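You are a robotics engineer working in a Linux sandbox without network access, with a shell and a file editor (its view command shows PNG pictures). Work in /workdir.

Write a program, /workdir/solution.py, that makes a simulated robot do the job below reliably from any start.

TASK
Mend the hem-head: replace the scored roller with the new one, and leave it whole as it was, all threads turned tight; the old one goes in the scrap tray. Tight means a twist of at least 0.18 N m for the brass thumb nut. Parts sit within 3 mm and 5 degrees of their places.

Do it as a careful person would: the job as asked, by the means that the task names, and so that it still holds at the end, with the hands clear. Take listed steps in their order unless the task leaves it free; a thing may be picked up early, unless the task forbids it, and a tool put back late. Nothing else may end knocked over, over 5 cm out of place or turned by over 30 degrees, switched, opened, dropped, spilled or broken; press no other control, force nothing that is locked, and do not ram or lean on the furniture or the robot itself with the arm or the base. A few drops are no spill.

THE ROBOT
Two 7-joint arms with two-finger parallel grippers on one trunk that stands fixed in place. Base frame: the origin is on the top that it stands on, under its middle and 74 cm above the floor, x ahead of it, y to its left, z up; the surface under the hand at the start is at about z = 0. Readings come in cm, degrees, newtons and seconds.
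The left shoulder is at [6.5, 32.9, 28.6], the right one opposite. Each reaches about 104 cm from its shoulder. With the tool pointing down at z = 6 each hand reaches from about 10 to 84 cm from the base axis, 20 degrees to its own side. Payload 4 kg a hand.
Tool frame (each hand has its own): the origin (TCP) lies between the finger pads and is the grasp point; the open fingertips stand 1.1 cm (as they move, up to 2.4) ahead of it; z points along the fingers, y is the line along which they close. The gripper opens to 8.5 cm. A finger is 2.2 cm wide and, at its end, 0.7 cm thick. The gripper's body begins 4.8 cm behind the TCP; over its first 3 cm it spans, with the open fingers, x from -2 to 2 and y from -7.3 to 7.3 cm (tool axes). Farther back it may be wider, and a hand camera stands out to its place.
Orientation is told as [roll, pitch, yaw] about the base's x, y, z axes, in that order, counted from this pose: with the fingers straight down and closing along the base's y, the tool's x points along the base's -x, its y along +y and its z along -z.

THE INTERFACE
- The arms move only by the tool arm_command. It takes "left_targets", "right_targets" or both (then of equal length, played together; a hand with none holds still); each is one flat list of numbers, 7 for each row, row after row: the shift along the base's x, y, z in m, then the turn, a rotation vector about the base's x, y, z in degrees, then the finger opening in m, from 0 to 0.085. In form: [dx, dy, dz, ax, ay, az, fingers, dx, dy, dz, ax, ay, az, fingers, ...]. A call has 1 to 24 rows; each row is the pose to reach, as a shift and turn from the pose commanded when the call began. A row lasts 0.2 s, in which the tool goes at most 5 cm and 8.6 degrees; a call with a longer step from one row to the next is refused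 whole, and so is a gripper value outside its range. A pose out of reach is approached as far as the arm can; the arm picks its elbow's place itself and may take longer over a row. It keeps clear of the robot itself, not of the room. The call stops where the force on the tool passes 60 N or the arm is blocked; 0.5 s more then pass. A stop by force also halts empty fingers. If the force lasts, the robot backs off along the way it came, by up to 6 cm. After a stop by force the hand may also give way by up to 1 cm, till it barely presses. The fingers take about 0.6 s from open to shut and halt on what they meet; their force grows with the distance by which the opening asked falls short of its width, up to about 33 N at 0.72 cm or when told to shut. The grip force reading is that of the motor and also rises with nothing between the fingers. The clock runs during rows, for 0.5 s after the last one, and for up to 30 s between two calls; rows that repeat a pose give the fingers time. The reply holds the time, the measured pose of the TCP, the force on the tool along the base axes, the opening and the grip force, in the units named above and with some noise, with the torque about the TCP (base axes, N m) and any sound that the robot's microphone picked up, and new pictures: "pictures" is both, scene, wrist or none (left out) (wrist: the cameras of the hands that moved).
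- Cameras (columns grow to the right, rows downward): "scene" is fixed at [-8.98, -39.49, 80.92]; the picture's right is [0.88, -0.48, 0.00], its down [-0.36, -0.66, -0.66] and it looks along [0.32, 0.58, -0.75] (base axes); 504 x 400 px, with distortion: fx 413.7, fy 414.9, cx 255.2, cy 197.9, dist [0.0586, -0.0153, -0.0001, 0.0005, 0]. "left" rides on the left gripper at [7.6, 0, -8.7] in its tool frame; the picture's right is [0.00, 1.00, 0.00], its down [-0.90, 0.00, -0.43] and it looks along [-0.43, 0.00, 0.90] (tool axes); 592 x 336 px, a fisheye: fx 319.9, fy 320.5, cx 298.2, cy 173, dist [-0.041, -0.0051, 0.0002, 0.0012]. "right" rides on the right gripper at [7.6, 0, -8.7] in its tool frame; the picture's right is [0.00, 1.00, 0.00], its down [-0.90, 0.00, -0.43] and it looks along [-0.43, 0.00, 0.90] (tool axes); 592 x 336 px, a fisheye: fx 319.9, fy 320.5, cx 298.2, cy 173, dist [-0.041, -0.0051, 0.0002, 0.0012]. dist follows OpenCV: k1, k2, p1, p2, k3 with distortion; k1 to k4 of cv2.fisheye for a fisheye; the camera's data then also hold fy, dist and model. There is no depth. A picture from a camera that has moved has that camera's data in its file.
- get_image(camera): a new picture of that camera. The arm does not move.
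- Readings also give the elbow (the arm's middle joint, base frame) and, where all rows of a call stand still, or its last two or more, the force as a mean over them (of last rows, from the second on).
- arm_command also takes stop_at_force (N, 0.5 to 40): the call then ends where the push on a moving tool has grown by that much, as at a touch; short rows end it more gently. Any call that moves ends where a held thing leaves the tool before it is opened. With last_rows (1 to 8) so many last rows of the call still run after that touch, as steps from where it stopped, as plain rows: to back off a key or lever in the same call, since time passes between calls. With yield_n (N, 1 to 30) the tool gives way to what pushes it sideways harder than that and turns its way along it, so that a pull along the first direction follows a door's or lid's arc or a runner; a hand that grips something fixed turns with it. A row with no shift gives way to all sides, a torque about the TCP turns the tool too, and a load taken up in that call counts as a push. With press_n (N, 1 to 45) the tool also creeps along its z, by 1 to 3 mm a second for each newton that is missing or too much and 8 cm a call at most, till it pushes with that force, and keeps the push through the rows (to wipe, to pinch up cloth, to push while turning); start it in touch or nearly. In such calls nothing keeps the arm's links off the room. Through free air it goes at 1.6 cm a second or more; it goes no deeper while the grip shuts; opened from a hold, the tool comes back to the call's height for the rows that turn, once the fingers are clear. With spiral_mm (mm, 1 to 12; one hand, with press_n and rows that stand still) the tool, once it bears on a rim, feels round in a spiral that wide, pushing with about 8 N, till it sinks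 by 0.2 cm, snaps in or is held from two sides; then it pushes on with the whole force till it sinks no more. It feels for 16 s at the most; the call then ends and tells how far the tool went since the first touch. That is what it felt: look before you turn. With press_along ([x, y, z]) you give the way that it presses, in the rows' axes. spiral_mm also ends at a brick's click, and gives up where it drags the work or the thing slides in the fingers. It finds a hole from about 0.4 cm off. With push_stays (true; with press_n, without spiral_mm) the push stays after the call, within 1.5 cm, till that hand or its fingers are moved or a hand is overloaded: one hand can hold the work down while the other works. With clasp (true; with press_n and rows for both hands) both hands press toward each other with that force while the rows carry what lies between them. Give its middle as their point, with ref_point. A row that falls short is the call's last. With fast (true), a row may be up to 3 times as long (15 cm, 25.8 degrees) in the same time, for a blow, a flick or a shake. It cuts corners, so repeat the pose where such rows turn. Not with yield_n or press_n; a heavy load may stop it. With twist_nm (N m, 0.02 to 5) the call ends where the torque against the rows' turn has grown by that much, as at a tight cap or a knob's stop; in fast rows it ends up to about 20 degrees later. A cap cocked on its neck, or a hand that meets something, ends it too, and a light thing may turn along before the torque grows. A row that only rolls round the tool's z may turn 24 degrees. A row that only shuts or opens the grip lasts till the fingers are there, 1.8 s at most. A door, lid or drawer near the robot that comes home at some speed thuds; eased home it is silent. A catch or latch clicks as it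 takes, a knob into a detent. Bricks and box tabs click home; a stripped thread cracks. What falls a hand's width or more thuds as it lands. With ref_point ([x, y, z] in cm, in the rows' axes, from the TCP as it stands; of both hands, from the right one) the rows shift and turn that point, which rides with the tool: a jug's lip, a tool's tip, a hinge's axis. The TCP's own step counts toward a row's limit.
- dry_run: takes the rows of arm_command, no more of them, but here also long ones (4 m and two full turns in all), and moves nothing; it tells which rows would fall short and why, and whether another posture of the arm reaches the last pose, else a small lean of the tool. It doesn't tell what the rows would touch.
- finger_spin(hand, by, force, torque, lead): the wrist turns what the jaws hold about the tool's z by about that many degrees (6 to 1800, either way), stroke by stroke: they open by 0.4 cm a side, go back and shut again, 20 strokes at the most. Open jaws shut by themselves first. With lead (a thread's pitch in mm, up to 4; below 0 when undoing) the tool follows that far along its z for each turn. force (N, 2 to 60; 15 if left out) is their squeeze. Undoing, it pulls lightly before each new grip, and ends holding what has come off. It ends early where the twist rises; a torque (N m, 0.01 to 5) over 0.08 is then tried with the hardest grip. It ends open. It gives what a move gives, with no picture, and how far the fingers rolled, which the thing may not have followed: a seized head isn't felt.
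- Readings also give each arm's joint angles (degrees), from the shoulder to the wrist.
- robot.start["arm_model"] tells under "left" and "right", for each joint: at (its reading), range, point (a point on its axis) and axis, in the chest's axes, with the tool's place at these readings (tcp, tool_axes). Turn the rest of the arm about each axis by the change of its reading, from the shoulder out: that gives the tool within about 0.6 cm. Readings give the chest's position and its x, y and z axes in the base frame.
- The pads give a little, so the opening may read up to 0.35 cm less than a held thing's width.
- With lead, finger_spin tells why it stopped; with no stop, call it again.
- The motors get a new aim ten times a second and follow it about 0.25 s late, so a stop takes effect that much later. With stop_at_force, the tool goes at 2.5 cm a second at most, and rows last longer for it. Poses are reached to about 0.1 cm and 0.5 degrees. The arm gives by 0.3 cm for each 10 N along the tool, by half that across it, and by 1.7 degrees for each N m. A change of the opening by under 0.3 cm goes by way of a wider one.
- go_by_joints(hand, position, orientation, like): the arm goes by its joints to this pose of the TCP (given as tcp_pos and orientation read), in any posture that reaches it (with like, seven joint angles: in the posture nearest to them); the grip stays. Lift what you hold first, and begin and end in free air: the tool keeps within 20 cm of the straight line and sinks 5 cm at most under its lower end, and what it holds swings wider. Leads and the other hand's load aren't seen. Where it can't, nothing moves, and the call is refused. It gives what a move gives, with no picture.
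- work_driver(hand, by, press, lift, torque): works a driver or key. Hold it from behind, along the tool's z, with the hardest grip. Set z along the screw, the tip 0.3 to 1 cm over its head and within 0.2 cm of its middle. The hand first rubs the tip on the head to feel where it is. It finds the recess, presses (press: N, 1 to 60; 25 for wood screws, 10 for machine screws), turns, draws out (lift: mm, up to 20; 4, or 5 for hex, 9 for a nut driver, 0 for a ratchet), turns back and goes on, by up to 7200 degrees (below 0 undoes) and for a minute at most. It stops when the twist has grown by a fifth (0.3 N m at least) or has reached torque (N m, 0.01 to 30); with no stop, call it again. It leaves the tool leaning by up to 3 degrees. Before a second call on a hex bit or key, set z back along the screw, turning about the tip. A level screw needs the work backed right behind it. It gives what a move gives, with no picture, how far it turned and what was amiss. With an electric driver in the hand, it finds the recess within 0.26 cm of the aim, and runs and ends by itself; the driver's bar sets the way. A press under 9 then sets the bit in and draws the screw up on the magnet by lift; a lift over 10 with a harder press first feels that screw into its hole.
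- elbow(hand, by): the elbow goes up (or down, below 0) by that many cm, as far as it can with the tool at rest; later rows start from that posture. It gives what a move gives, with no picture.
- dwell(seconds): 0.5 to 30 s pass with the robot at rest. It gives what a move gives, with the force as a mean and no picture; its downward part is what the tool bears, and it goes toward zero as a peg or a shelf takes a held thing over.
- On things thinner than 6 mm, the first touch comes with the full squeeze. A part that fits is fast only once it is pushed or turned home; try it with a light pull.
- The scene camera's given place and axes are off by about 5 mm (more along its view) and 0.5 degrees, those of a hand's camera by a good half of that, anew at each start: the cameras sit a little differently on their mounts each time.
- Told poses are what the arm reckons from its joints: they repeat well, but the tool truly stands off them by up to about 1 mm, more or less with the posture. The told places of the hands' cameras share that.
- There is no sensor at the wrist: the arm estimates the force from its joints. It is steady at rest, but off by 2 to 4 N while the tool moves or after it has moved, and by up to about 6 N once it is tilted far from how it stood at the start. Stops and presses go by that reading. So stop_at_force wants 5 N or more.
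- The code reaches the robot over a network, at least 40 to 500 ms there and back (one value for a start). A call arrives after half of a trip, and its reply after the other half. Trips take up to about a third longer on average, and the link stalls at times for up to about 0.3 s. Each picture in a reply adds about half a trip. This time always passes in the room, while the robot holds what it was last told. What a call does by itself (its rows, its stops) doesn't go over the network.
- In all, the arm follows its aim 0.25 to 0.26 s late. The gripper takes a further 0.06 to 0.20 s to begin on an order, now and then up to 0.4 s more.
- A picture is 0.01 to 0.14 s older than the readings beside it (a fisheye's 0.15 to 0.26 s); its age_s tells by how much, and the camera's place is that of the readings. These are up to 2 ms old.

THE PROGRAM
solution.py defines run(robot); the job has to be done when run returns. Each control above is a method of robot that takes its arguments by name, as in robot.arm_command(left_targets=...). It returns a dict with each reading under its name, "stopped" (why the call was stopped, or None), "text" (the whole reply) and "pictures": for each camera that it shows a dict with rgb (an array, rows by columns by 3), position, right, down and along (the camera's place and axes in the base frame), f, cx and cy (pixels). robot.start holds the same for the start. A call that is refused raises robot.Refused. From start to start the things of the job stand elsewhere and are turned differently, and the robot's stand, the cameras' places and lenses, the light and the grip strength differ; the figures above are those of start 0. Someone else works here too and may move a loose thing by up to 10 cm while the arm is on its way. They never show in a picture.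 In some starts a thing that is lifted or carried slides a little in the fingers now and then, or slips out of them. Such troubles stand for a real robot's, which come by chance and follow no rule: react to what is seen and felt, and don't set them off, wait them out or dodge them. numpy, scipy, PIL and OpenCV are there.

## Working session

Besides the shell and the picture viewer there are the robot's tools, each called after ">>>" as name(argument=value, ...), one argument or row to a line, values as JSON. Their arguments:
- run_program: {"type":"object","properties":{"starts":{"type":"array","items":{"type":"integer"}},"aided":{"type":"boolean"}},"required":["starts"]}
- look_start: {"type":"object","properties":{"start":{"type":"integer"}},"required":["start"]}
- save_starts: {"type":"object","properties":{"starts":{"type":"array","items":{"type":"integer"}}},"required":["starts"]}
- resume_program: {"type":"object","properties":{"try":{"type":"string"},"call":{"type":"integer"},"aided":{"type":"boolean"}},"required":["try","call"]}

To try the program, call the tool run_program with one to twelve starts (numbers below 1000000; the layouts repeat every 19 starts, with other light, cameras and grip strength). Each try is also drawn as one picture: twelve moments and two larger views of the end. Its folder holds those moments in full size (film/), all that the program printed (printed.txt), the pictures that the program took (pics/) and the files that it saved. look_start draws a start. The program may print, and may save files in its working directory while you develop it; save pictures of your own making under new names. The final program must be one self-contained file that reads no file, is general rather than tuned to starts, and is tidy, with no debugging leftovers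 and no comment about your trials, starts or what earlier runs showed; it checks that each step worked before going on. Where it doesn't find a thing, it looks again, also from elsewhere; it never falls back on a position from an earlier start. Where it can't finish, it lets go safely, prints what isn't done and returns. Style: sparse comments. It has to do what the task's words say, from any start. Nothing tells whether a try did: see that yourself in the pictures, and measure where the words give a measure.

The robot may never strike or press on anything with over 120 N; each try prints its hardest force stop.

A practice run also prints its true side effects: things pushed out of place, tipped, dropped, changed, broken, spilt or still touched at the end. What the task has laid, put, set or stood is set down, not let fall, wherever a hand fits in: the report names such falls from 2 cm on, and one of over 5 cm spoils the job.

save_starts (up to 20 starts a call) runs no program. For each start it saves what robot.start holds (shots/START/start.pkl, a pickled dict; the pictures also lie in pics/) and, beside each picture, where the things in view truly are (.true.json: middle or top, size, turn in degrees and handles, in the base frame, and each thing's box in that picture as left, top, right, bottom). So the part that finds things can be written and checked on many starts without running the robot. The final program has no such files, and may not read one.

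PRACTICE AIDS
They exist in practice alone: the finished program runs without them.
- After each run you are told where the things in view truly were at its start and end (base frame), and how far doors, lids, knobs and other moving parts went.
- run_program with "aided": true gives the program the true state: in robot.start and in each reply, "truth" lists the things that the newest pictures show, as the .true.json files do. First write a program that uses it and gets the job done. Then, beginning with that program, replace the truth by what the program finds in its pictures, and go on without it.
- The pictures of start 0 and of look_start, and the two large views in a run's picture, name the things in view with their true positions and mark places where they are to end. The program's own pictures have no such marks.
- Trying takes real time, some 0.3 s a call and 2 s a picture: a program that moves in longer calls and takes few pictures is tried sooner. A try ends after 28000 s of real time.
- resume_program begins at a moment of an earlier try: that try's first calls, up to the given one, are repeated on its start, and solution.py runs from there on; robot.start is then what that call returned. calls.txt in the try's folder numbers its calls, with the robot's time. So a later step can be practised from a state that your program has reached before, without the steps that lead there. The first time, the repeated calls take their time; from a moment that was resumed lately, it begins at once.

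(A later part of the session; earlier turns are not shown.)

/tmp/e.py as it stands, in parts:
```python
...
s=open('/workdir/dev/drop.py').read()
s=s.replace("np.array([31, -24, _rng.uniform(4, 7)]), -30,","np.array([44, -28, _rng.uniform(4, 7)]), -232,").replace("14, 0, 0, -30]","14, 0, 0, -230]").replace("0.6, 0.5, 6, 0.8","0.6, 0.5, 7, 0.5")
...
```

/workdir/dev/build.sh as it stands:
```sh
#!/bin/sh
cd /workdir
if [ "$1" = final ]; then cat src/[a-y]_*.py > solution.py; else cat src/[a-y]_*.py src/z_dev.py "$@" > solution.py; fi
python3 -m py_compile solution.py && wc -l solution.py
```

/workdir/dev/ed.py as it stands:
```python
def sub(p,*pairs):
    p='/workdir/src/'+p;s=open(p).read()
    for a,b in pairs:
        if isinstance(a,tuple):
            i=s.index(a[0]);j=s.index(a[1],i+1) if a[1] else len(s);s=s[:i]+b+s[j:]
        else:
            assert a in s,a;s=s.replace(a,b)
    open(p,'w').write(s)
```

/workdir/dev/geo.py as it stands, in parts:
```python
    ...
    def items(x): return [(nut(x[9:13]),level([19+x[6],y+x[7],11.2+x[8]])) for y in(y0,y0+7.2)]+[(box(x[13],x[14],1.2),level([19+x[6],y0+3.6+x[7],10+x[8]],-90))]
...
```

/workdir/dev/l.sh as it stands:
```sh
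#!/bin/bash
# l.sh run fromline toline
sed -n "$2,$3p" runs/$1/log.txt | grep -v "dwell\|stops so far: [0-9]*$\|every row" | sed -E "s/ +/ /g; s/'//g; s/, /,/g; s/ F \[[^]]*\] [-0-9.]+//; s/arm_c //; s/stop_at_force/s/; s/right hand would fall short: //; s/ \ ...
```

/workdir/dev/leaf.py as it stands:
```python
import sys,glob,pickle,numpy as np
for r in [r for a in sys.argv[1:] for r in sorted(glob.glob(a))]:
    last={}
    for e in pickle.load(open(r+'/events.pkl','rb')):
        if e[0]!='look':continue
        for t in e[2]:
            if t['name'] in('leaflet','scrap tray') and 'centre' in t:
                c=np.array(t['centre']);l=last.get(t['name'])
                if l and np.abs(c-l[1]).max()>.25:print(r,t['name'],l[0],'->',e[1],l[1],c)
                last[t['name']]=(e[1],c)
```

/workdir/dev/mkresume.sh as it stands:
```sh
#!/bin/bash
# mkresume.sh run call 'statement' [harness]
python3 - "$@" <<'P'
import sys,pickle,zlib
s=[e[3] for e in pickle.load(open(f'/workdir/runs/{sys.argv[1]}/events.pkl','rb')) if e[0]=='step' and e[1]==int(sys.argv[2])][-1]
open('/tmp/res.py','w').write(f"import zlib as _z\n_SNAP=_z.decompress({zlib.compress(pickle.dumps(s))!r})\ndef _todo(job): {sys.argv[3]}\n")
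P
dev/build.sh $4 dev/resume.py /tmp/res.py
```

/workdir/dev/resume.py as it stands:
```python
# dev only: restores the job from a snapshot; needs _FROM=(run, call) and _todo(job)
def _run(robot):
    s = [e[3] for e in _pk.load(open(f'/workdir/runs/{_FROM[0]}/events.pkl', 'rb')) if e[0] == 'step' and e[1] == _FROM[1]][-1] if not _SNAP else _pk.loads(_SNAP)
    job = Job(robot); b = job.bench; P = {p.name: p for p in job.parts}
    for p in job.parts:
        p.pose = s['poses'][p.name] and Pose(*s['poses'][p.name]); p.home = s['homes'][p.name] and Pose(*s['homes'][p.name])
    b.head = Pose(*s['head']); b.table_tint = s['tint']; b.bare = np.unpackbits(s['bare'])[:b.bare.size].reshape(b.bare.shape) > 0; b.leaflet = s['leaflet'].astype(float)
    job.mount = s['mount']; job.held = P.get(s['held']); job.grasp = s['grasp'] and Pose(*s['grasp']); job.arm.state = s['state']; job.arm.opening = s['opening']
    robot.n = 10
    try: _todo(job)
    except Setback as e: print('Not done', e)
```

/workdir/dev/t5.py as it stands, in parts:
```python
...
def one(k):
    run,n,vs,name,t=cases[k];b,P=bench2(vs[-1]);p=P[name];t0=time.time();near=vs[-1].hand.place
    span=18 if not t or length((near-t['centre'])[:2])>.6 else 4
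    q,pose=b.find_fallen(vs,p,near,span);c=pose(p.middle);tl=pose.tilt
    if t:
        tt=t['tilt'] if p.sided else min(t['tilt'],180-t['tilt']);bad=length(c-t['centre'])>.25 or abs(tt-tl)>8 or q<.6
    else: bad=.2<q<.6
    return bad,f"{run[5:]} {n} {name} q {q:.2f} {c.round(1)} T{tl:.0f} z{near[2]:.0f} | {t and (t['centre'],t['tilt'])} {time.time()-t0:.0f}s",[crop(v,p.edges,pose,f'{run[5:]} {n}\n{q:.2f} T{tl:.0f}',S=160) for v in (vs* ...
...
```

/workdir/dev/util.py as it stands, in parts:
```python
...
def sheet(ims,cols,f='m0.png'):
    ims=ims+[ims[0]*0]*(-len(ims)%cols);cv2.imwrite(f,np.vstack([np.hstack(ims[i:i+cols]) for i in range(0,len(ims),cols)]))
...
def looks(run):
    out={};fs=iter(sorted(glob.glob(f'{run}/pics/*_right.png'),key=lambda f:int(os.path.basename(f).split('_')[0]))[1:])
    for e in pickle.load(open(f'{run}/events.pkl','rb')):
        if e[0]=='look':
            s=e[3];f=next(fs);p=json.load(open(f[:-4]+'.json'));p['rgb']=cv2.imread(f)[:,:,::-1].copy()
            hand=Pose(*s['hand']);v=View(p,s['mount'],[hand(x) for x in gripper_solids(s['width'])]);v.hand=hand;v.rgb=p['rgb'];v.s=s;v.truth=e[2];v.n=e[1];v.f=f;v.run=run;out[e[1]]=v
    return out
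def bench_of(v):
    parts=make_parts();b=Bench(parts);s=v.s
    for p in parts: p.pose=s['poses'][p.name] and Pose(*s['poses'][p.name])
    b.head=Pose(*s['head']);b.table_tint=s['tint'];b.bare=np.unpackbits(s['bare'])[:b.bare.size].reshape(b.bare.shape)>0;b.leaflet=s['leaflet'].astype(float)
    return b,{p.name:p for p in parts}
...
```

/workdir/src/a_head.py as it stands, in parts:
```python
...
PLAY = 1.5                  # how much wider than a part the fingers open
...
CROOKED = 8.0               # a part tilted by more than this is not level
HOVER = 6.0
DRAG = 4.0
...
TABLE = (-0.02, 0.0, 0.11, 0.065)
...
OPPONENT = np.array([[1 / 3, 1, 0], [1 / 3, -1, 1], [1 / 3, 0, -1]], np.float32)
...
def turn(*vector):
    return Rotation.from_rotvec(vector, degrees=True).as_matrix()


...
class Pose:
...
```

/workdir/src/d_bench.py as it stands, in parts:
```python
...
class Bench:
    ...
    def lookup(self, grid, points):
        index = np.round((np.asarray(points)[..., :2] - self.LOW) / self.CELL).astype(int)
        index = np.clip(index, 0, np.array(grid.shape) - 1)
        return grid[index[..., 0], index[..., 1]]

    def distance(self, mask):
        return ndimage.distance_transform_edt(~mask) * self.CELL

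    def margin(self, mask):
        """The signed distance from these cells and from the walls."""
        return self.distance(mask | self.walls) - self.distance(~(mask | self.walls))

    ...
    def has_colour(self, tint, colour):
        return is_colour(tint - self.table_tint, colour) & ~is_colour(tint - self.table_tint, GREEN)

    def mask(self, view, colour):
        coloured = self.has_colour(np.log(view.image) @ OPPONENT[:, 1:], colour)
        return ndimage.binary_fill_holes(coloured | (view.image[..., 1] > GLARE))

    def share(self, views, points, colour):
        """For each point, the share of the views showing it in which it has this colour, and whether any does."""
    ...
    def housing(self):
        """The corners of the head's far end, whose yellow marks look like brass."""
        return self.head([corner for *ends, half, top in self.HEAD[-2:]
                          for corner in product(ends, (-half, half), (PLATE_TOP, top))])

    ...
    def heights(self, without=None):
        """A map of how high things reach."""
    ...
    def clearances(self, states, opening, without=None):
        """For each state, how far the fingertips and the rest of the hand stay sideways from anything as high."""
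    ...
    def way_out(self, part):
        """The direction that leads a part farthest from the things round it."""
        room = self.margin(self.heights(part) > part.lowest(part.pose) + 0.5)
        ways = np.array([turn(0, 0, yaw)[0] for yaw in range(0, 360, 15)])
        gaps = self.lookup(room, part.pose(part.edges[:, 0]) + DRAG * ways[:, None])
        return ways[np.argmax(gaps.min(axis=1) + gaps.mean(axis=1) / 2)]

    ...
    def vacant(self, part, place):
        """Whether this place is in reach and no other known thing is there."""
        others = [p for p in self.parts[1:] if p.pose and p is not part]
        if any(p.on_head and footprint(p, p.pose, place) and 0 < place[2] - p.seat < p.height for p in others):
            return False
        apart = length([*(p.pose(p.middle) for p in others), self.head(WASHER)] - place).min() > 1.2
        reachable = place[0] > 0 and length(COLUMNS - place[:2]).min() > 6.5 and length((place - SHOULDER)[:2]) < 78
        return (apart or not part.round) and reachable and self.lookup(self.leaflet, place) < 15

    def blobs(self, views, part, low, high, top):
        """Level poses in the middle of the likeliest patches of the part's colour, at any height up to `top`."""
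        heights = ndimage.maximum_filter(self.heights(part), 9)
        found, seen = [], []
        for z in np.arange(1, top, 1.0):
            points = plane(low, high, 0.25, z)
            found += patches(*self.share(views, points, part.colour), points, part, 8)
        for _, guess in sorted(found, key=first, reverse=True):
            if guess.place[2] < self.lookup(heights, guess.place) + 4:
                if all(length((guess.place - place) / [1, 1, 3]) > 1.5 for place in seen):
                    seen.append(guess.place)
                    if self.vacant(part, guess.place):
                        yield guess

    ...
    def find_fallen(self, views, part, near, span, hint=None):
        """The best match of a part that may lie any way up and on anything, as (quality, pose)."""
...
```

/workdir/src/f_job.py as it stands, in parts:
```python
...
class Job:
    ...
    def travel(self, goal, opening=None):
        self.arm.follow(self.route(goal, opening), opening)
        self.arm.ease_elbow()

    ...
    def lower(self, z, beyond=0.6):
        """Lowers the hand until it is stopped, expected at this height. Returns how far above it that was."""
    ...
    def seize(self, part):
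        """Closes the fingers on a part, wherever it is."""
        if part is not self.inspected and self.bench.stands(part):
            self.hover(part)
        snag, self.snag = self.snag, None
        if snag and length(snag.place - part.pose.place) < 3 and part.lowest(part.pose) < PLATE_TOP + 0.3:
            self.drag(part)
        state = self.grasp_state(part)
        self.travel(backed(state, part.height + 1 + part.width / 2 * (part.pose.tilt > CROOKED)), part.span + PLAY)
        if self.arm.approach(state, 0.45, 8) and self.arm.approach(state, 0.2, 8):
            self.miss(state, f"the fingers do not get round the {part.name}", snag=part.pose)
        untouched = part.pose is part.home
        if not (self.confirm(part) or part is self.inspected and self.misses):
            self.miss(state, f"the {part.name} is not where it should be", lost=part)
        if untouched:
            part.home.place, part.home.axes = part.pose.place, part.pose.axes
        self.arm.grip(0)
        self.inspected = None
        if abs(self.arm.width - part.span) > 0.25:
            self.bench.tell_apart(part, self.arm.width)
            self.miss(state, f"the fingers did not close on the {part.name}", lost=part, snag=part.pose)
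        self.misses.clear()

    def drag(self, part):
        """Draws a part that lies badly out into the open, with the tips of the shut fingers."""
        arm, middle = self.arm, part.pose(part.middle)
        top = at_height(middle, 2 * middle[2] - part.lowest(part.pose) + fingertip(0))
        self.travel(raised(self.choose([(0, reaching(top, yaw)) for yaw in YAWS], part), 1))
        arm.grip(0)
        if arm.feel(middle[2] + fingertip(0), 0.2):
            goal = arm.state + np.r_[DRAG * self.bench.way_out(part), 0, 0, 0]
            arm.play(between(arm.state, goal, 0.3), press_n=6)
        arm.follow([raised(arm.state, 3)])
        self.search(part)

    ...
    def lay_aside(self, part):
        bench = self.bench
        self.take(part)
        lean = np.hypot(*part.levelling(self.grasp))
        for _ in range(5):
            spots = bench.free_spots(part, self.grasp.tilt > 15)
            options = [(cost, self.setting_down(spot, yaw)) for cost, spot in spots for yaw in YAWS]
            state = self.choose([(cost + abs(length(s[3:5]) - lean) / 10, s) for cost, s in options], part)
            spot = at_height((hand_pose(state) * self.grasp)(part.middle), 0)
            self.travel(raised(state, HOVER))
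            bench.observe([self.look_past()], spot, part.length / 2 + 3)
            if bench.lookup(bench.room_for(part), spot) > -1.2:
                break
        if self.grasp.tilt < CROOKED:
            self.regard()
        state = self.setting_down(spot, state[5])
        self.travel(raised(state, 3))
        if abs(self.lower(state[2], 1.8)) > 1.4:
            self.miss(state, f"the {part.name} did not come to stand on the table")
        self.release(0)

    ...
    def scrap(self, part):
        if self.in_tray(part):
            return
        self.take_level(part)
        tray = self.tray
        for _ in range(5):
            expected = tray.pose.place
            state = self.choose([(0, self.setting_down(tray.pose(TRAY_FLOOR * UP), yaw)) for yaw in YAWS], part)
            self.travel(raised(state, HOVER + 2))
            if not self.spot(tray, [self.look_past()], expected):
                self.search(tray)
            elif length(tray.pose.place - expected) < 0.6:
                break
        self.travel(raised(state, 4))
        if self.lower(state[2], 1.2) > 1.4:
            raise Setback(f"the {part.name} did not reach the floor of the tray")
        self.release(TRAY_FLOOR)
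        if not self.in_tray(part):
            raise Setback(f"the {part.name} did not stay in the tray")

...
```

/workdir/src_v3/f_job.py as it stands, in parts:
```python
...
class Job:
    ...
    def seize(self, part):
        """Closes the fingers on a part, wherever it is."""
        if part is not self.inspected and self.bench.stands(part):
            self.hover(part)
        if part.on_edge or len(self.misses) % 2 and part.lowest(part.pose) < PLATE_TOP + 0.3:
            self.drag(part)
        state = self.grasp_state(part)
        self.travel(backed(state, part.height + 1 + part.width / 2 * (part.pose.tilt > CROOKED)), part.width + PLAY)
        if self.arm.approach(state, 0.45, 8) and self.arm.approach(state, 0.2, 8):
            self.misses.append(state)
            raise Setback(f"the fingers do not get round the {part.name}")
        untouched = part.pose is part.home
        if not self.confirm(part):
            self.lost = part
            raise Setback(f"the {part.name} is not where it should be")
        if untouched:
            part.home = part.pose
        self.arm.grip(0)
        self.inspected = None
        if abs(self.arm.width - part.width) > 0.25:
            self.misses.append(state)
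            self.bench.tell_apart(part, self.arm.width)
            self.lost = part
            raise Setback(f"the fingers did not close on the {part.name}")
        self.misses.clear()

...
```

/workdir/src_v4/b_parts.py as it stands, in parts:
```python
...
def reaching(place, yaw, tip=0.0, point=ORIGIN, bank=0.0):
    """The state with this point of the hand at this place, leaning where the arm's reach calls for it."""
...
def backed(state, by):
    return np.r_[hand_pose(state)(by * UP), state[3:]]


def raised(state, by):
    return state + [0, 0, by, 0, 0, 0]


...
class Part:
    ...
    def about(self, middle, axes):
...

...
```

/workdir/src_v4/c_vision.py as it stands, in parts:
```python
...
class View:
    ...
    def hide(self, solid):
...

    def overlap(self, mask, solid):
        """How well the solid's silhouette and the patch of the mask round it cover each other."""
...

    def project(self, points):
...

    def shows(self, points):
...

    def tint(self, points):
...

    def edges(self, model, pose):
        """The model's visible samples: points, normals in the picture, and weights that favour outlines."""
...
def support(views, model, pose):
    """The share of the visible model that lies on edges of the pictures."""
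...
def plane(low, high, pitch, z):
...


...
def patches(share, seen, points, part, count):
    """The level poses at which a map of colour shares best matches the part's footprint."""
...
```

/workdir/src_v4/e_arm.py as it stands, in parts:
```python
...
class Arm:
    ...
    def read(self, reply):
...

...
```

```bash
cd /workdir; grep -n "DROP\|fallen\|^== \(refit\|lay_aside\).*nut" runs/043_start16/log.txt | grep "nut" | head -34 | sed -E 's/ +/ /g' | cut -c1-130; echo; grep -n "DROP\|fallen" runs/043_start19/log.txt | grep "new roller" | head -14 | sed -E 's/ +/ /g' | cut -c1-130
```

```text
27:== lay_aside post nut call 32 t 49.6
94:== lay_aside shaft nut call 97 t 199.9
517:== refit shaft nut call 487 t 848.0
531:== DROP shaft nut [ 27.14 -11.15 23.49 9.14 -15.83 -150. ] call 498 t 0
551: fallen 517 shaft nut 0.67 [12.03 8.27 0.91] T 47 err [-0.17 0.27 -0.29] true [12.2, 8.0, 1.2] tilt 46 yaw -66.0
561: fallen 529 shaft nut 0.77 [12.17 8.02 1.3 ] T 46 err [-0.03 0.02 0.1 ] true [12.2, 8.0, 1.2] tilt 46 yaw -66.0
562:== refit shaft nut call 529 t 909.8
570:== lay_aside shaft nut call 535 t 933.0
668:== refit post nut call 624 t 1136.7
686: fallen 642 post nut 0.39 [18.82 18.8 8.88] T 117 err [-0.18 2.8 -3.22] true [19.0, 16.0, 12.1] tilt 0 yaw 126.0
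696: fallen 654 post nut 0.37 [18.29 14.91 9.94] T 88 err [-0.71 -1.09 -2.16] true [19.0, 16.0, 12.1] tilt 0 yaw 126.0
737: fallen 697 post nut 0.25 [19.93 13.58 9.26] T 34 err [ 0.93 -2.42 -2.84] true [19.0, 16.0, 12.1] tilt 0 yaw 126.0
747: fallen 709 post nut 0.22 [17.62 23.93 2.5 ] T 46 err [-1.38 7.93 -9.6 ] true [19.0, 16.0, 12.1] tilt 0 yaw 126.0
757: fallen 721 post nut 0.22 [21.6 13.04 7.37] T 32 err [ 2.6 -2.96 -4.73] true [19.0, 16.0, 12.1] tilt 0 yaw 126.0
772: fallen 738 post nut 0.31 [19.99 14.36 9.99] T 19 err [ 0.99 -1.64 -2.11] true [19.0, 16.0, 12.1] tilt 0 yaw 126.0
786: fallen 754 post nut 0.27 [19.97 13.25 8. ] T 29 err [ 0.97 -2.75 -4.1 ] true [19.0, 16.0, 12.1] tilt 0 yaw 126.0
802: fallen 770 post nut 0.39 [18.56 18.96 9.14] T 116 err [-0.44 2.96 -2.96] true [19.0, 16.0, 12.1] tilt 0 yaw 126.0
813: fallen 783 post nut 0.25 [18.34 15. 10. ] T 42 err [-0.66 -1. -2.1 ] true [19.0, 16.0, 12.1] tilt 0 yaw 126.0
854: fallen 826 post nut 0.24 [19.9 13.51 9.13] T 31 err [ 0.9 -2.49 -2.97] true [19.0, 16.0, 12.1] tilt 0 yaw 126.0
864: fallen 838 post nut 0.2 [17.59 23.92 2.5 ] T 46 err [-1.41 7.92 -9.6 ] true [19.0, 16.0, 12.1] tilt 0 yaw 126.0
874: fallen 850 post nut 0.19 [23.63 10.14 2.5 ] T 46 err [ 4.63 -5.86 -9.6 ] true [19.0, 16.0, 12.1] tilt 0 yaw 126.0
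889: fallen 867 post nut 0.27 [19.62 14.4 9.9 ] T 16 err [ 0.62 -1.6 -2.2 ] true [19.0, 16.0, 12.1] tilt 0 yaw 126.0
903: fallen 883 post nut 0.27 [20.1 14.31 9.9 ] T 67 err [ 1.1 -1.69 -2.2 ] true [19.0, 16.0, 12.1] tilt 0 yaw 126.0
919: fallen 899 post nut 0.38 [18.83 18.71 9.12] T 118 err [-0.17 2.71 -2.98] true [19.0, 16.0, 12.1] tilt 0 yaw 126.0
930: fallen 912 post nut 0.31 [18.67 14.89 10. ] T 33 err [-0.33 -1.11 -2.1 ] true [19.0, 16.0, 12.1] tilt 0 yaw 126.0
969: fallen 952 post nut 0.44 [19.15 16.38 13.94] T 168 err [0.15 0.38 1.84] true [19.0, 16.0, 12.1] tilt 0 yaw 126.0
979: fallen 964 post nut 0.29 [17.81 15.82 9.91] T 66 err [-1.19 -0.18 -2.19] true [19.0, 16.0, 12.1] tilt 0 yaw 126.0
989: fallen 976 post nut 0.23 [17.77 23.8 2.5 ] T 46 err [-1.23 7.8 -9.6 ] true [19.0, 16.0, 12.1] tilt 0 yaw 126.0
999: fallen 988 post nut 0.21 [22.17 13.79 7.51] T 156 err [ 3.17 -2.21 -4.59] true [19.0, 16.0, 12.1] tilt 0 yaw 126.0
1014: fallen 1005 post nut 0.22 [21.78 12.89 7.43] T 151 err [ 2.78 -3.11 -4.67] true [19.0, 16.0, 12.1] tilt 0 yaw 126.0
1028: fallen 1021 post nut 0.38 [19.34 14.7 9.93] T 73 err [ 0.34 -1.3 -2.17] true [19.0, 16.0, 12.1] tilt 0 yaw 126.0
1038: fallen 1033 post nut 0.23 [17.86 18.13 7.68] T 135 err [-1.14 2.13 -4.42] true [19.0, 16.0, 12.1] tilt 0 yaw 126.0
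1053: fallen 1048 post nut 0.36 [18.85 18.64 9.2 ] T 117 err [-0.15 2.64 -2.9 ] true [19.0, 16.0, 12.1] tilt 0 yaw 126.0
1064: fallen 1061 post nut 0.29 [18.26 15.05 9.95] T 36 err [-0.74 -0.95 -2.15] true [19.0, 16.0, 12.1] tilt 0 yaw 126.0

412:== DROP new roller [ 22.03 6.46 16.8 -0.04 0.06 -146.25] call 395 t 0
431: fallen 413 new roller 0.3 [39.29 23.02 8.39] T 76 err [ 2.49 17.72 5.69] true [36.8, 5.3, 2.7] tilt 90 yaw 16.0
469: fallen 453 new roller 0.14 [ 63.42 -65.34 4.38] T 53 err [ 26.62 -70.64 1.68] true [36.8, 5.3, 2.7] tilt 90 yaw 16.0
481: fallen 467 new roller 0.24 [18.88 9.61 3. ] T 37 err [-17.92 4.31 0.3 ] true [36.8, 5.3, 2.7] tilt 90 yaw 16.0
492: fallen 480 new roller 0.16 [19.02 5.97 12.12] T 0 err [-17.78 0.67 9.42] true [36.8, 5.3, 2.7] tilt 90 yaw 16.0
502: fallen 492 new roller 0.0 [18.99 5.92 5.9 ] T 0 err [-17.81 0.62 3.2 ] true [36.8, 5.3, 2.7] tilt 90 yaw 16.0
519: fallen 509 new roller 0.25 [38.9 21.8 9.22] T 38 err [ 2.1 16.5 6.52] true [36.8, 5.3, 2.7] tilt 90 yaw 16.0
557: fallen 549 new roller 0.21 [ 61.55 -65.35 4.5 ] T 53 err [ 24.75 -70.65 1.8 ] true [36.8, 5.3, 2.7] tilt 90 yaw 16.0
569: fallen 563 new roller 0.24 [18.92 9.71 3.18] T 37 err [-17.88 4.41 0.48] true [36.8, 5.3, 2.7] tilt 90 yaw 16.0
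579: fallen 575 new roller 0.18 [18.95 5.9 13.17] T 0 err [-17.85 0.6 10.47] true [36.8, 5.3, 2.7] tilt 90 yaw 16.0
590: fallen 588 new roller 0.14 [ 56.54 -17.3 14.41] T 61 err [ 19.74 -22.6 11.71] true [36.8, 5.3, 2.7] tilt 90 yaw 16.0
606: fallen 604 new roller 0.32 [38.71 23.34 8.8 ] T 72 err [ 1.91 18.04 6.1 ] true [36.8, 5.3, 2.7] tilt 90 yaw 16.0
644: fallen 644 new roller 0.11 [ 66.38 -56.48 1. ] T 0 err [ 29.58 -61.78 -1.7 ] true [36.8, 5.3, 2.7] tilt 90 yaw 16.0
654: fallen 656 new roller 0.0 [18.99 5.92 5.84] T 0 err [-17.81 0.62 3.14] true [36.8, 5.3, 2.7] tilt 90 yaw 16.0
```

```bash
cd /workdir && n=$(grep -n "DROP bevel" runs/043_start11/log.txt | head -1 | cut -d: -f1); W=135 dev/l.sh 043_start11 $n $((n+120)) | grep -v "^ \. [0-9]* [0-9e]\|dry\|^ !" | head -44; python3 dev/leaf.py runs/043_start11 runs/043_start19 | cut -c1-120
```

```text
== DROP bevelled roller [ 26.75 -15.39 8.28 0.05 -0.1 -152.86] call 314 t 0
== recover call 317 t 632.9
== search bevelled roller call 319 t 634.0
 fallen 335 bevelled roller 0.76 [ 23.8 -15.81 1.3 ] T 0 err [-0. -0.01 0. ] true [23.8,-15.8,1.3] tilt 0 yaw -165.0
 fallen 349 bevelled roller 0.79 [ 23.8 -15.81 1.3 ] T 0 err [-0. -0.01 0. ] true [23.8,-15.8,1.3] tilt 0 yaw -165.0
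== lay_aside bevelled roller call 349 t 682.9
 . choose [ 23.8 -15.81 2.66 0. 0. -150. ] (array([-0.5]),array([4.27]))
 . 352 {s: 8} 694.3 [23.78,-15.84,4.55] [0.1,-0.1,-149.9] w 6.53 0.3 j [46,26,2,142,-5,11,-8] STOP
 . 353 {s: 8} 695.7 [23.83,-15.87,4.52] [0.5,0.2,-150.2] w 6.55 1.1 j [47,26,3,143,-5,11,-9] STOP
== recover call 353 t 695.7
== lay_aside bevelled roller call 355 t 696.9
== drag bevelled roller call 355 t 696.9
 . choose [ 23.8 -15.81 4.63 0. 0. -185. ] (array([0.5]),array([4.72]))
 . 359 {s: 6} 703.3 [23.84,-15.82,4.59] [0.1,0.0,175.0] w 0.0 23.4 j [50,26,9,143,-19,12,-29] STOP
 . 360 {press_n: 6} 709.3 [20.04,-15.61,4.8] [-0.1,-0.1,174.9] w 0.0 23.8 j [2,64,-86,145,77,66,-148] 
== recover call 361 t 713.1
 . 364 {s: 15} 727.0 [23.7,-15.82,32.98] [0.2,0.0,175.0] w 1.48 0.0 j [-21,46,-125,109,36,100,-112] 
 . 365 go_by {position: [32.0,-10.0,33.0],orientation: [0,0,-150.0],like: [41.49646835521554,5.445662203966435,0.0,96.51994219064126,7.
== lay_aside bevelled roller call 365 t 733.4
 . choose [ 23.8 -15.81 2.67 0. 0. -180. ] (array([-0.5]),array([4.47]))
 . 368 {s: 8} 738.4 [23.84,-15.77,4.53] [-0.3,0.1,-179.7] w 6.55 0.4 j [44,26,0,143,-2,11,-42] STOP
 . 369 {s: 8} 739.8 [23.89,-15.81,4.49] [-0.5,0.0,-179.6] w 6.55 0.6 j [43,26,0,143,-2,11,-41] STOP
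== recover call 369 t 739.8
== lay_aside bevelled roller call 371 t 741.0
== drag bevelled roller call 371 t 741.0
 . choose [ 23.8 -15.81 4.63 0. 0. -215. ] (array([0.5]),array([8.51]))
 . 375 {s: 6} 747.6 [23.81,-15.88,4.59] [-0.3,0.0,145.1] w 0.0 23.8 j [49,26,7,143,-16,11,-62] STOP
 . 376 {press_n: 6} 753.5 [20.59,-15.71,4.03] [-0.2,-0.2,145.3] w 0.0 23.8 j [2,57,-77,145,80,56,-175] 
== recover call 377 t 756.8
 . 380 {s: 15} 770.1 [23.63,-15.91,33.02] [-0.1,-0.1,145.2] w 1.48 0.0 j [-25,42,-123,109,34,96,-137] 
 . 381 go_by {position: [32.0,-10.0,33.0],orientation: [0,0,-150.0],like: [41.49646835521554,5.445662203966435,0.0,96.51994219064126,7.
== lay_aside bevelled roller call 381 t 777.3
 . choose [ 23.8 -15.81 2.66 0. 0. -120. ] (array([-0.5]),array([7.]))
 . 384 {s: 8} 782.2 [23.85,-15.8,4.53] [-0.2,-0.1,-120.2] w 6.6 1.0 j [41,26,-3,142,6,12,10] STOP
 . 385 {s: 8} 783.6 [23.78,-15.77,4.48] [-0.6,0.1,-120.1] w 6.6 0.7 j [40,27,-4,142,6,11,10] STOP
== recover call 385 t 783.6
== lay_aside bevelled roller call 387 t 784.6
== drag bevelled roller call 387 t 784.6
 . choose [ 23.8 -15.81 4.63 0. 0. -215. ] (array([0.5]),array([8.51]))
 . 391 {s: 6} 792.8 [23.86,-15.82,3.67] [-0.2,0.2,145.0] w 0.0 24.3 j [52,28,12,144,-32,10,-46] 
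== search bevelled roller call 392 t 793.6
 fallen 408 bevelled roller 0.73 [ 16.72 -15.96 1.3 ] T 0 err [-0.08 0.04 0. ] true [16.8,-16.0,1.3] tilt 0 yaw -136.0
runs/043_start11 leaflet 37 -> 97 [46.5 11.5 13.3] [46.8 11.5 13.3]
runs/043_start11 leaflet 119 -> 126 [46.8 11.5 13.3] [48.1 11.2 13.3]
runs/043_start11 leaflet 210 -> 224 [48.1 11.2 13.3] [49.6 12.  13.3]
runs/043_start11 scrap tray 245 -> 263 [ 21.2 -15.7   1.4] [ 20.4 -15.7   1.4]
runs/043_start11 scrap tray 349 -> 398 [ 20.5 -15.6   1.4] [ 19.4 -18.5   1.4]
runs/043_start11 scrap tray 465 -> 484 [ 19.6 -18.7   1.4] [ 20.7 -17.7   1.4]
runs/043_start19 scrap tray 328 -> 373 [ 13.3 -12.7   1.4] [ 12.9 -15.5   1.4]
```

```bash
cd /workdir && cat dev/util.py; sed -n 668,737p runs/043_start16/log.txt | grep -v "^      \." | sed -E 's/ +/ /g' | cut -c1-130;  sed -n 431,469p runs/043_start19/log.txt | grep -v "^      \." | sed -E 's/ +/ /g' | cut -c1-130
```

```text
import json,glob,os,sys,pickle
for _f in sorted(glob.glob('/workdir/src/[a-y]_*.py')): exec(compile(open(_f).read(),_f,'exec'))
CAMAX=np.array([[0,1,0],[.9026,0,.4305],[.4305,0,-.9026]]).T
def load(f,mount=np.zeros(6),opening=8.5):
    p=json.load(open(f[:-4]+'.json'));p['rgb']=cv2.imread(f)[:,:,::-1].copy()
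    told=Pose(np.array(p['position']),np.column_stack([p[k] for k in('right','down','along')]))
    hand=told*Pose(np.array([-7.6,0,8.7]),CAMAX).inverse();v=View(p,mount,[hand(s) for s in gripper_solids(opening)]);v.hand=hand;v.rgb=p['rgb'];v.f=f;return v
def crop(v,model,pose,txt='',S=300):
    pts,n,w=v.edges(model,pose);px=v.project(pose(pts));al=v.project(pose(model[:,0]))
    c=(al.max(0)+al.min(0))/2;h=max((al.max(0)-al.min(0)).max()*.7,20);k=S/2/h
    M=np.array([[k,0,S/2-k*c[0]],[0,k,S/2-k*c[1]]]);i=cv2.warpAffine(v.rgb[:,:,::-1],M,(S,S),flags=cv2.INTER_CUBIC)
    for q in px@M[:,:2].T+M[:,2]: cv2.circle(i,tuple(np.round(q).astype(int)),1,(0,255,0),-1)
    i=i[::-1,::-1].copy()
    for j,t in enumerate(txt.split('\n')): cv2.putText(i,t,(3,12+13*j),0,.42,(255,255,0),1)
    return i
def sheet(ims,cols,f='m0.png'):
    ims=ims+[ims[0]*0]*(-len(ims)%cols);cv2.imwrite(f,np.vstack([np.hstack(ims[i:i+cols]) for i in range(0,len(ims),cols)]))
np.set_printoptions(precision=3,suppress=True,linewidth=170)
def solve(obs,x0,sig,reaches=(12,8,5,3,2,2)):
    x=x0.copy()
    for reach in reaches:
        ms=[]
        for v,m,p in obs(x):
            mt=v.match(m,p,reach);idx=[np.argmin(length(m[:,0]-q)) for q in mt[0]];ms.append((idx,mt))
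        def err(x): return np.concatenate([(x-x0)/sig]+[v.residuals((m[i,0],*mt[1:]),p,reach/3) for (v,m,p),(i,mt) in zip(obs(x),ms)])
        x=least_squares(err,x,method='lm',xtol=1e-5,ftol=1e-5).x
    return x
def looks(run):
    out={};fs=iter(sorted(glob.glob(f'{run}/pics/*_right.png'),key=lambda f:int(os.path.basename(f).split('_')[0]))[1:])
    for e in pickle.load(open(f'{run}/events.pkl','rb')):
        if e[0]=='look':
            s=e[3];f=next(fs);p=json.load(open(f[:-4]+'.json'));p['rgb']=cv2.imread(f)[:,:,::-1].copy()
            hand=Pose(*s['hand']);v=View(p,s['mount'],[hand(x) for x in gripper_solids(s['width'])]);v.hand=hand;v.rgb=p['rgb'];v.s=s;v.truth=e[2];v.n=e[1];v.f=f;v.run=run;out[e[1]]=v
    return out
def bench_of(v):
    parts=make_parts();b=Bench(parts);s=v.s
    for p in parts: p.pose=s['poses'][p.name] and Pose(*s['poses'][p.name])
    b.head=Pose(*s['head']);b.table_tint=s['tint'];b.bare=np.unpackbits(s['bare'])[:b.bare.size].reshape(b.bare.shape)>0;b.leaflet=s['leaflet'].astype(float)
    return b,{p.name:p for p in parts}
def desc(p): return f"{p.place.round(2)} {Rotation.from_matrix(p.axes).as_euler('xyz', degrees=True).round(1)}"
== refit post nut call 624 t 1136.7
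 . choose [ 15.78 3.14 2.71 0. 0. -195. ] (array([2.83]), array([4.47]))
 find 628 post nut 0.0
== search post nut call 628 t 1140.6
 fallen 642 post nut 0.39 [18.82 18.8 8.88] T 117 err [-0.18 2.8 -3.22] true [19.0, 16.0, 12.1] tilt 0 yaw 126.0
 fallen 654 post nut 0.37 [18.29 14.91 9.94] T 88 err [-0.71 -1.09 -2.16] true [19.0, 16.0, 12.1] tilt 0 yaw 126.0
 find 679 post nut 0.0
 find 679 post nut 0.0
 find 679 post nut 0.57 [10.42 26.48 0. ] [0. 0. 0.] err [ -8.58 10.48 -11.2 ] true [19.0, 16.0, 12.1] tilt 0 yaw 126.0
 find 679 post nut 0.44 [13.84 16.34 1.2 ] [0. 0. 0.] err [ -5.16 0.34 -10. ] true [19.0, 16.0, 12.1] tilt 0 yaw 126.0
 find 679 post nut 0.35 [16.22 11.33 1.2 ] [0. 0. 0.] err [ -2.78 -4.67 -10. ] true [19.0, 16.0, 12.1] tilt 0 yaw 126.0
 fallen 697 post nut 0.25 [19.93 13.58 9.26] T 34 err [ 0.93 -2.42 -2.84] true [19.0, 16.0, 12.1] tilt 0 yaw 126.0
 fallen 413 new roller 0.3 [39.29 23.02 8.39] T 76 err [ 2.49 17.72 5.69] true [36.8, 5.3, 2.7] tilt 90 yaw 16.0
 find 438 new roller 0.28 [41.63 -6.57 0. ] [0. 0. 0.] err [ 4.83 -11.87 -1.7 ] true [36.8, 5.3, 2.7] tilt 90 yaw 16.0
 find 438 new roller 0.0
 find 438 new roller 0.0
 find 438 new roller 0.0
 find 438 new roller 0.0
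 fallen 453 new roller 0.14 [ 63.42 -65.34 4.38] T 53 err [ 26.62 -70.64 1.68] true [36.8, 5.3, 2.7] tilt 90 yaw 16.0
```

```bash
cd /workdir && cat > /tmp/v.py <<'P'
exec(open('dev/util.py').read())
ims=[]
for run,lo,hi,name,c in (('runs/043_start16',655,679,'post nut',(34.5,-9.7,1.2)),('runs/043_start19',400,438,'new roller',(36.8,5.3,2.7))):
    L=looks(run);vs=[v for k,v in L.items() if lo<=k<=hi]
    b,P=bench_of(vs[-1]);p=P[name]
    print(run,len(vs),b.table_tint,'leaflet',b.lookup(b.leaflet,np.array(c)))
    for v in vs:
        print(v.n,v.hand.place.round(),v.shows(np.array([c])),v.project(np.array(c)).round(),(v.tint(np.array([c])+[0,0,.5])-b.table_tint))
    for v in vs[:3]:
        i=v.rgb[:,:,::-1].copy();cv2.circle(i,tuple(v.project(np.array(c)).round().astype(int)),40,(0,255,0),1)
        m=b.has_colour(np.log(v.image)@OPPONENT[:,1:],p.colour);j=i//2;j[m]=(255,0,255)
        ims+=[cv2.resize(x,None,fx=.8,fy=.8,interpolation=cv2.INTER_AREA) for x in (i,j)]
sheet(ims[0::2][:3]+ims[1::2][:3]+ims[0::2][3:]+ims[1::2][3:],3)
P
python3 /tmp/v.py
```

```text
runs/043_start16 5 [0.105 0.195] leaflet 17.40625
662 [ 38. -26.  33.] [ True] [398.  12.] [[0.19  0.554]]
666 [32. -4. 33.] [ True] [319. 133.] [[-0.047 -0.136]]
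671 [ 36. -12.  33.] [ True] [284. 103.] [[0.203 0.586]]
675 [25. 14. 33.] [ True] [471.  35.] [[-0.052 -0.137]]
679 [24. 22. 33.] [ True] [390. 266.] [[-0.065 -0.11 ]]
runs/043_start19 8 [0.08  0.202] leaflet 0.0
405 [22.  6. 20.] [ True] [440. 173.] [[-0.017 -0.065]]
409 [22.  6. 20.] [False] [375. -31.] [[-0.002 -0.01 ]]
413 [22.  6. 20.] [ True] [152.  47.] [[-0.061 -0.207]]
421 [ 38. -26.  33.] [False] [491.  -9.] [[-0.018 -0.098]]
425 [32. -4. 33.] [ True] [339.  20.] [[-0.077 -0.204]]
430 [ 36. -12.  33.] [ True] [168.  92.] [[-0.021 -0.083]]
434 [25. 14. 33.] [ True] [371.   4.] [[-0.079 -0.202]]
438 [24. 22. 33.] [ True] [403. 191.] [[-0.004 -0.024]]
```

View /workdir/m0.png

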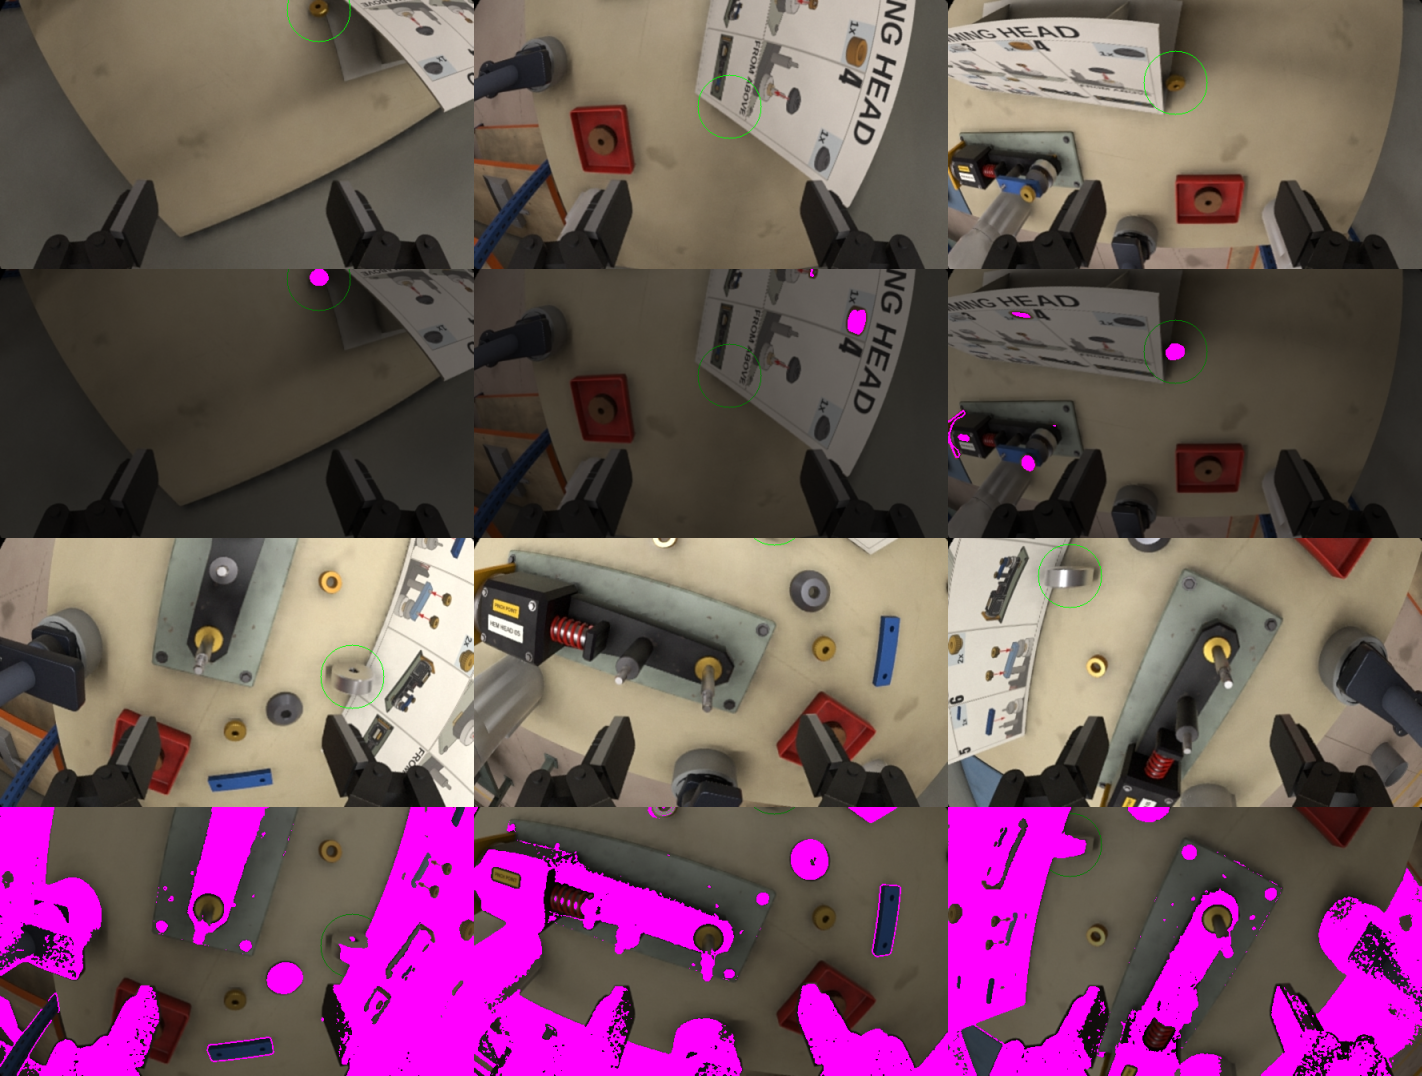

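```bash
cd /workdir && cat > /tmp/v.py <<'P'
exec(open('dev/util.py').read())
def bench2(v):
    b,P=bench_of(v)
    for p in P.values(): p.home=v.s['homes'][p.name] and Pose(*v.s['homes'][p.name])
    return b,P
for run,lo,hi,name,c in (('runs/043_start16',655,679,'post nut',(34.5,-9.7,1.2)),('runs/043_start19',400,413,'new roller',(36.8,5.3,2.7)),('runs/043_start19',414,438,'new roller',(36.8,5.3,2.7))):
    L=looks(run);vs=[v for k,v in L.items() if lo<=k<=hi];c=np.array(c)
    b,P=bench2(vs[-1]);p=P[name]
    for v in vs: v.hide(b.housing())
    print(run,len(vs),'bare',b.lookup(b.bare,c),b.lookup(b.margin(~b.bare),c),'leaf',[b.lookup(ndimage.minimum_filter(b.leaflet,k),c) for k in (1,9,17,25)])
    print([g.place.round().tolist() for g in islice(b.blobs(vs,p,b.LOW,b.HIGH,4),14)])
    if len(vs)==3:
        for hint in (None,p.about(c,turn(0,90,0))):
            q,pose=b.find_fallen(vs,p,c,4,hint);print(q,pose(p.middle),pose.tilt,[round(support([v],p.edges,pose),2) for v in vs],[round(v.overlap(b.mask(v,p.colour),pose(p.edges[:,0])),2) for v in vs])
    for z in (1,2.5,4):
        pts=plane(b.LOW,b.HIGH,.25,z);sh,seen=b.share(vs,pts,TABLE);ok=seen&b.lookup(b.bare&(b.distance(b.heights(p)>0)>1),pts)
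        print(z,[(round(float(s),2),g.place[:2].round().tolist()) for s,g in patches((1-sh)*ok,ok,pts,P['spacer'],6)])
P
python3 /tmp/v.py
```

```text
runs/043_start16 5 bare True 0.7071067811865476 leaf [np.float64(17.40625), np.float64(11.6015625), np.float64(0.0), np.float64(0.0)]
[[16.0, 11.0, 3.0], [13.0, 16.0, 1.0], [10.0, 26.0, 3.0], [12.0, 24.0, 3.0]]
1 [(0.69, [10.0, 36.0]), (0.66, [-6.0, -22.0]), (0.63, [23.0, 61.0]), (0.47, [33.0, 61.0]), (0.44, [44.0, 61.0]), (0.4, [40.0, 61.0])]
2.5 [(0.73, [-4.0, -35.0]), (0.73, [-4.0, -35.0]), (0.73, [63.0, -49.0]), (0.69, [10.0, -30.0]), (0.68, [10.0, 60.0]), (0.68, [10.0, 60.0])]
4 [(0.69, [10.0, 30.0]), (0.69, [-4.0, 6.0]), (0.65, [62.0, -50.0]), (0.62, [-3.0, -34.0]), (0.58, [-4.0, -6.0]), (0.58, [62.0, -18.0])]
runs/043_start19 3 bare True 2.5495097567963922 leaf [np.float64(0.0), np.float64(0.0), np.float64(0.0), np.float64(0.0)]
[[19.0, 10.0, 3.0]]
0.2313540776173693 [19.014  5.918  6.474] 0.0 [np.float64(0.17), np.float64(0.23), np.float64(0.25)] [np.float64(0.56), np.float64(0.58), np.float64(0.67)]
0.2313540776173693 [19.014  5.918  6.474] 0.0 [np.float64(0.17), np.float64(0.23), np.float64(0.25)] [np.float64(0.56), np.float64(0.58), np.float64(0.67)]
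1 [(0.93, [16.0, -24.0]), (0.71, [-8.0, -21.0]), (0.55, [9.0, 29.0]), (0.49, [50.0, 43.0]), (0.47, [61.0, 50.0]), (0.37, [37.0, 6.0])]
2.5 [(0.86, [-4.0, 29.0]), (0.86, [-4.0, 30.0]), (0.78, [10.0, 28.0]), (0.78, [-8.0, -21.0]), (0.78, [-7.0, -21.0]), (0.74, [-5.0, 13.0])]
4 [(0.82, [-8.0, -21.0]), (0.82, [-7.0, -21.0]), (0.75, [11.0, 27.0]), (0.73, [-2.0, 30.0]), (0.6, [8.0, 28.0]), (0.58, [-2.0, 27.0])]
runs/043_start19 5 bare True 2.5495097567963922 leaf [np.float64(0.0), np.float64(0.0), np.float64(0.0), np.float64(0.0)]
[[65.0, -48.0, 2.0], [19.0, 10.0, 3.0], [65.0, -26.0, 2.0], [65.0, -42.0, 2.0]]
1 [(0.57, [10.0, -30.0]), (0.56, [6.0, -22.0]), (0.48, [62.0, -16.0]), (0.47, [-2.0, -36.0]), (0.47, [-6.0, -28.0]), (0.42, [11.0, -23.0])]
2.5 [(0.75, [-5.0, 6.0]), (0.73, [-5.0, -28.0]), (0.7, [-3.0, 51.0]), (0.66, [4.0, 51.0]), (0.66, [63.0, -16.0]), (0.65, [18.0, 51.0])]
4 [(0.73, [-3.0, -36.0]), (0.69, [62.0, -50.0]), (0.69, [62.0, -49.0]), (0.68, [41.0, 50.0]), (0.62, [62.0, -16.0]), (0.62, [62.0, -16.0])]
```

```bash
cd /workdir && rm -rf src_v5 && cp -r src src_v5 && sed -i 's/    run,n,vs,name,t=cases\[k\];b,P=bench2(vs\[-1\]);/&[v.hide(b.housing()) for v in vs];/' dev/t5.py && (timeout 570 python3 dev/t5.py 'runs/041_*' 'runs/043_*' > /tmp/t5_before.txt 2>&1; tail -1 /tmp/t5_before.txt); nproc
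```

```text
2
```

```bash
cd /workdir && python3 - <<'P'
exec(open('dev/ed.py').read())
sub('d_bench.py',
('''reachable and self.lookup(self.leaflet, place) < 15''','''reachable and self.lookup(self.leaflet * ~self.bare, place) < 15'''),
('''            found += patches(*self.share(views, points, part.colour), points, part, 8)
''','''            beside = self.lookup(self.leaflet * ~self.bare, points) == 0
            found += patches(*(beside * layer for layer in self.share(views, points, part.colour)), points, part, 8)
'''))
P
sed -i '/for z in (1,2.5,4)/,$d' /tmp/v.py; python3 /tmp/v.py | sed 's/np.float64//g'
```

```text
runs/043_start16 5 bare True 0.7071067811865476 leaf [(17.40625), (11.6015625), (0.0), (0.0)]
[[34.0, -10.0, 1.0], [16.0, 11.0, 3.0], [13.0, 16.0, 1.0], [10.0, 26.0, 3.0], [12.0, 24.0, 3.0], [56.0, 1.0, 2.0]]
runs/043_start19 3 bare True 2.5495097567963922 leaf [(0.0), (0.0), (0.0), (0.0)]
[[61.0, -1.0, 3.0], [19.0, 10.0, 3.0]]
0.2313540776173693 [19.014  5.918  6.474] 0.0 [(0.17), (0.23), (0.25)] [(0.56), (0.58), (0.67)]
0.2313540776173693 [19.014  5.918  6.474] 0.0 [(0.17), (0.23), (0.25)] [(0.56), (0.58), (0.67)]
runs/043_start19 5 bare True 2.5495097567963922 leaf [(0.0), (0.0), (0.0), (0.0)]
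[[65.0, -48.0, 2.0], [61.0, 0.0, 3.0], [65.0, -17.0, 2.0], [19.0, 10.0, 3.0], [65.0, -26.0, 2.0]]
```

```bash
cd /workdir && cp src_v5/d_bench.py src/d_bench.py && python3 - <<'P'
exec(open('dev/ed.py').read())
sub('d_bench.py',
('''        return (apart or not part.round) and reachable and self.lookup(self.leaflet, place) < 15''',
'''        printed = self.lookup(ndimage.minimum_filter(self.leaflet, 11), place) > 15
        return (apart or not part.round) and reachable and not printed'''))
sub('f_job.py',
('''        self.travel(backed(state, part.height + 1 + part.width / 2 * (part.pose.tilt > CROOKED)), part.span + PLAY)
''','''        cramped = not part.on_head and self.bench.clearances([state], part.span + PLAY, part)[0][0] < 0
        opening = part.span + (PLAY / 2 if cramped else PLAY)
        self.travel(backed(state, part.height + 1 + part.width / 2 * (part.pose.tilt > CROOKED)), opening)
'''),
('''            goal = arm.state + np.r_[DRAG * self.bench.way_out(part), 0, 0, 0]
''','''            self.lost = part
            goal = reaching(arm.state[:3] + DRAG * self.bench.way_out(part), arm.state[5])
'''),
('''            self.travel(raised(state, HOVER + 2))
''','''            self.travel(raised(state, 4.5))
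'''),
('''        self.travel(raised(state, 4))
        if self.lower(state[2], 1.2) > 1.4:''','''        self.travel(raised(state, 3))
        if self.lower(state[2], 1.2) > 1.4:'''))
P
dev/mkresume.sh 043_start11 349 'job.inspected=job.bevel; job.attempt(job.lay_aside, job.bevel)'
```

```text
1500 solution.py
```

>>> resume_program(
  try="043_start11",
  call=349,
  aided=true,
)

```text
start 11: the program ran to its end; ended at 709 s after 20 calls; force stops 0; side effects: none; picture: runs/044_start11/film.png
truly, at the start (base frame, cm): new roller middle [28.5, 15.9, 1.0], turned -180.0 degrees; bevelled pre-hem roller middle [19.0, 6.0, 9.0], turned -90.0 degrees; blue bearing bridge middle [19.0, 9.6, 10.6], turned -90.0 degrees; brass thumb nut middle [19.0, 6.0, 12.1], turned -90.0 degrees; brass thumb nut middle [19.0, 13.2, 12.1], turned -90.0 degrees; scored roller middle [19.0, 6.0, 5.9], turned -90.0 degrees; scrap tray top [21.3, -15.7, 0.4], turned -7.0 degrees; leaflet middle [46.5, 11.5, 13.3], turned -96.0 degrees; scrap tray middle [21.3, -15.7, 1.4], turned -7.0 degrees
truly, at the end (base frame, cm): new roller middle [28.5, 15.9, 1.0], turned -180.0 degrees; bronze spacer middle [19.0, 6.0, 7.5], turned -90.0 degrees; bevelled pre-hem roller middle [32.6, -31.5, 0.9], turned -169.0 degrees; blue bearing bridge middle [46.1, -32.1, 0.6], turned 130.0 degrees; brass thumb nut middle [33.0, -23.1, 0.9], turned -109.0 degrees; brass thumb nut middle [25.6, -5.3, 0.9], turned -136.0 degrees; scored roller middle [19.0, 6.0, 5.9], turned -90.0 degrees; scrap tray top [20.6, -15.7, 0.4], turned -5.0 degrees; scrap tray middle [20.6, -15.7, 1.4], turned -5.0 degrees
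calls 30 t 708.4 cpu 2
```

```bash
cd /workdir && dev/mkresume.sh 043_start16 628 'job.search(job.nuts[1]); job.attempt(job.refit, job.nuts[1])'
```

```text
1500 solution.py
```

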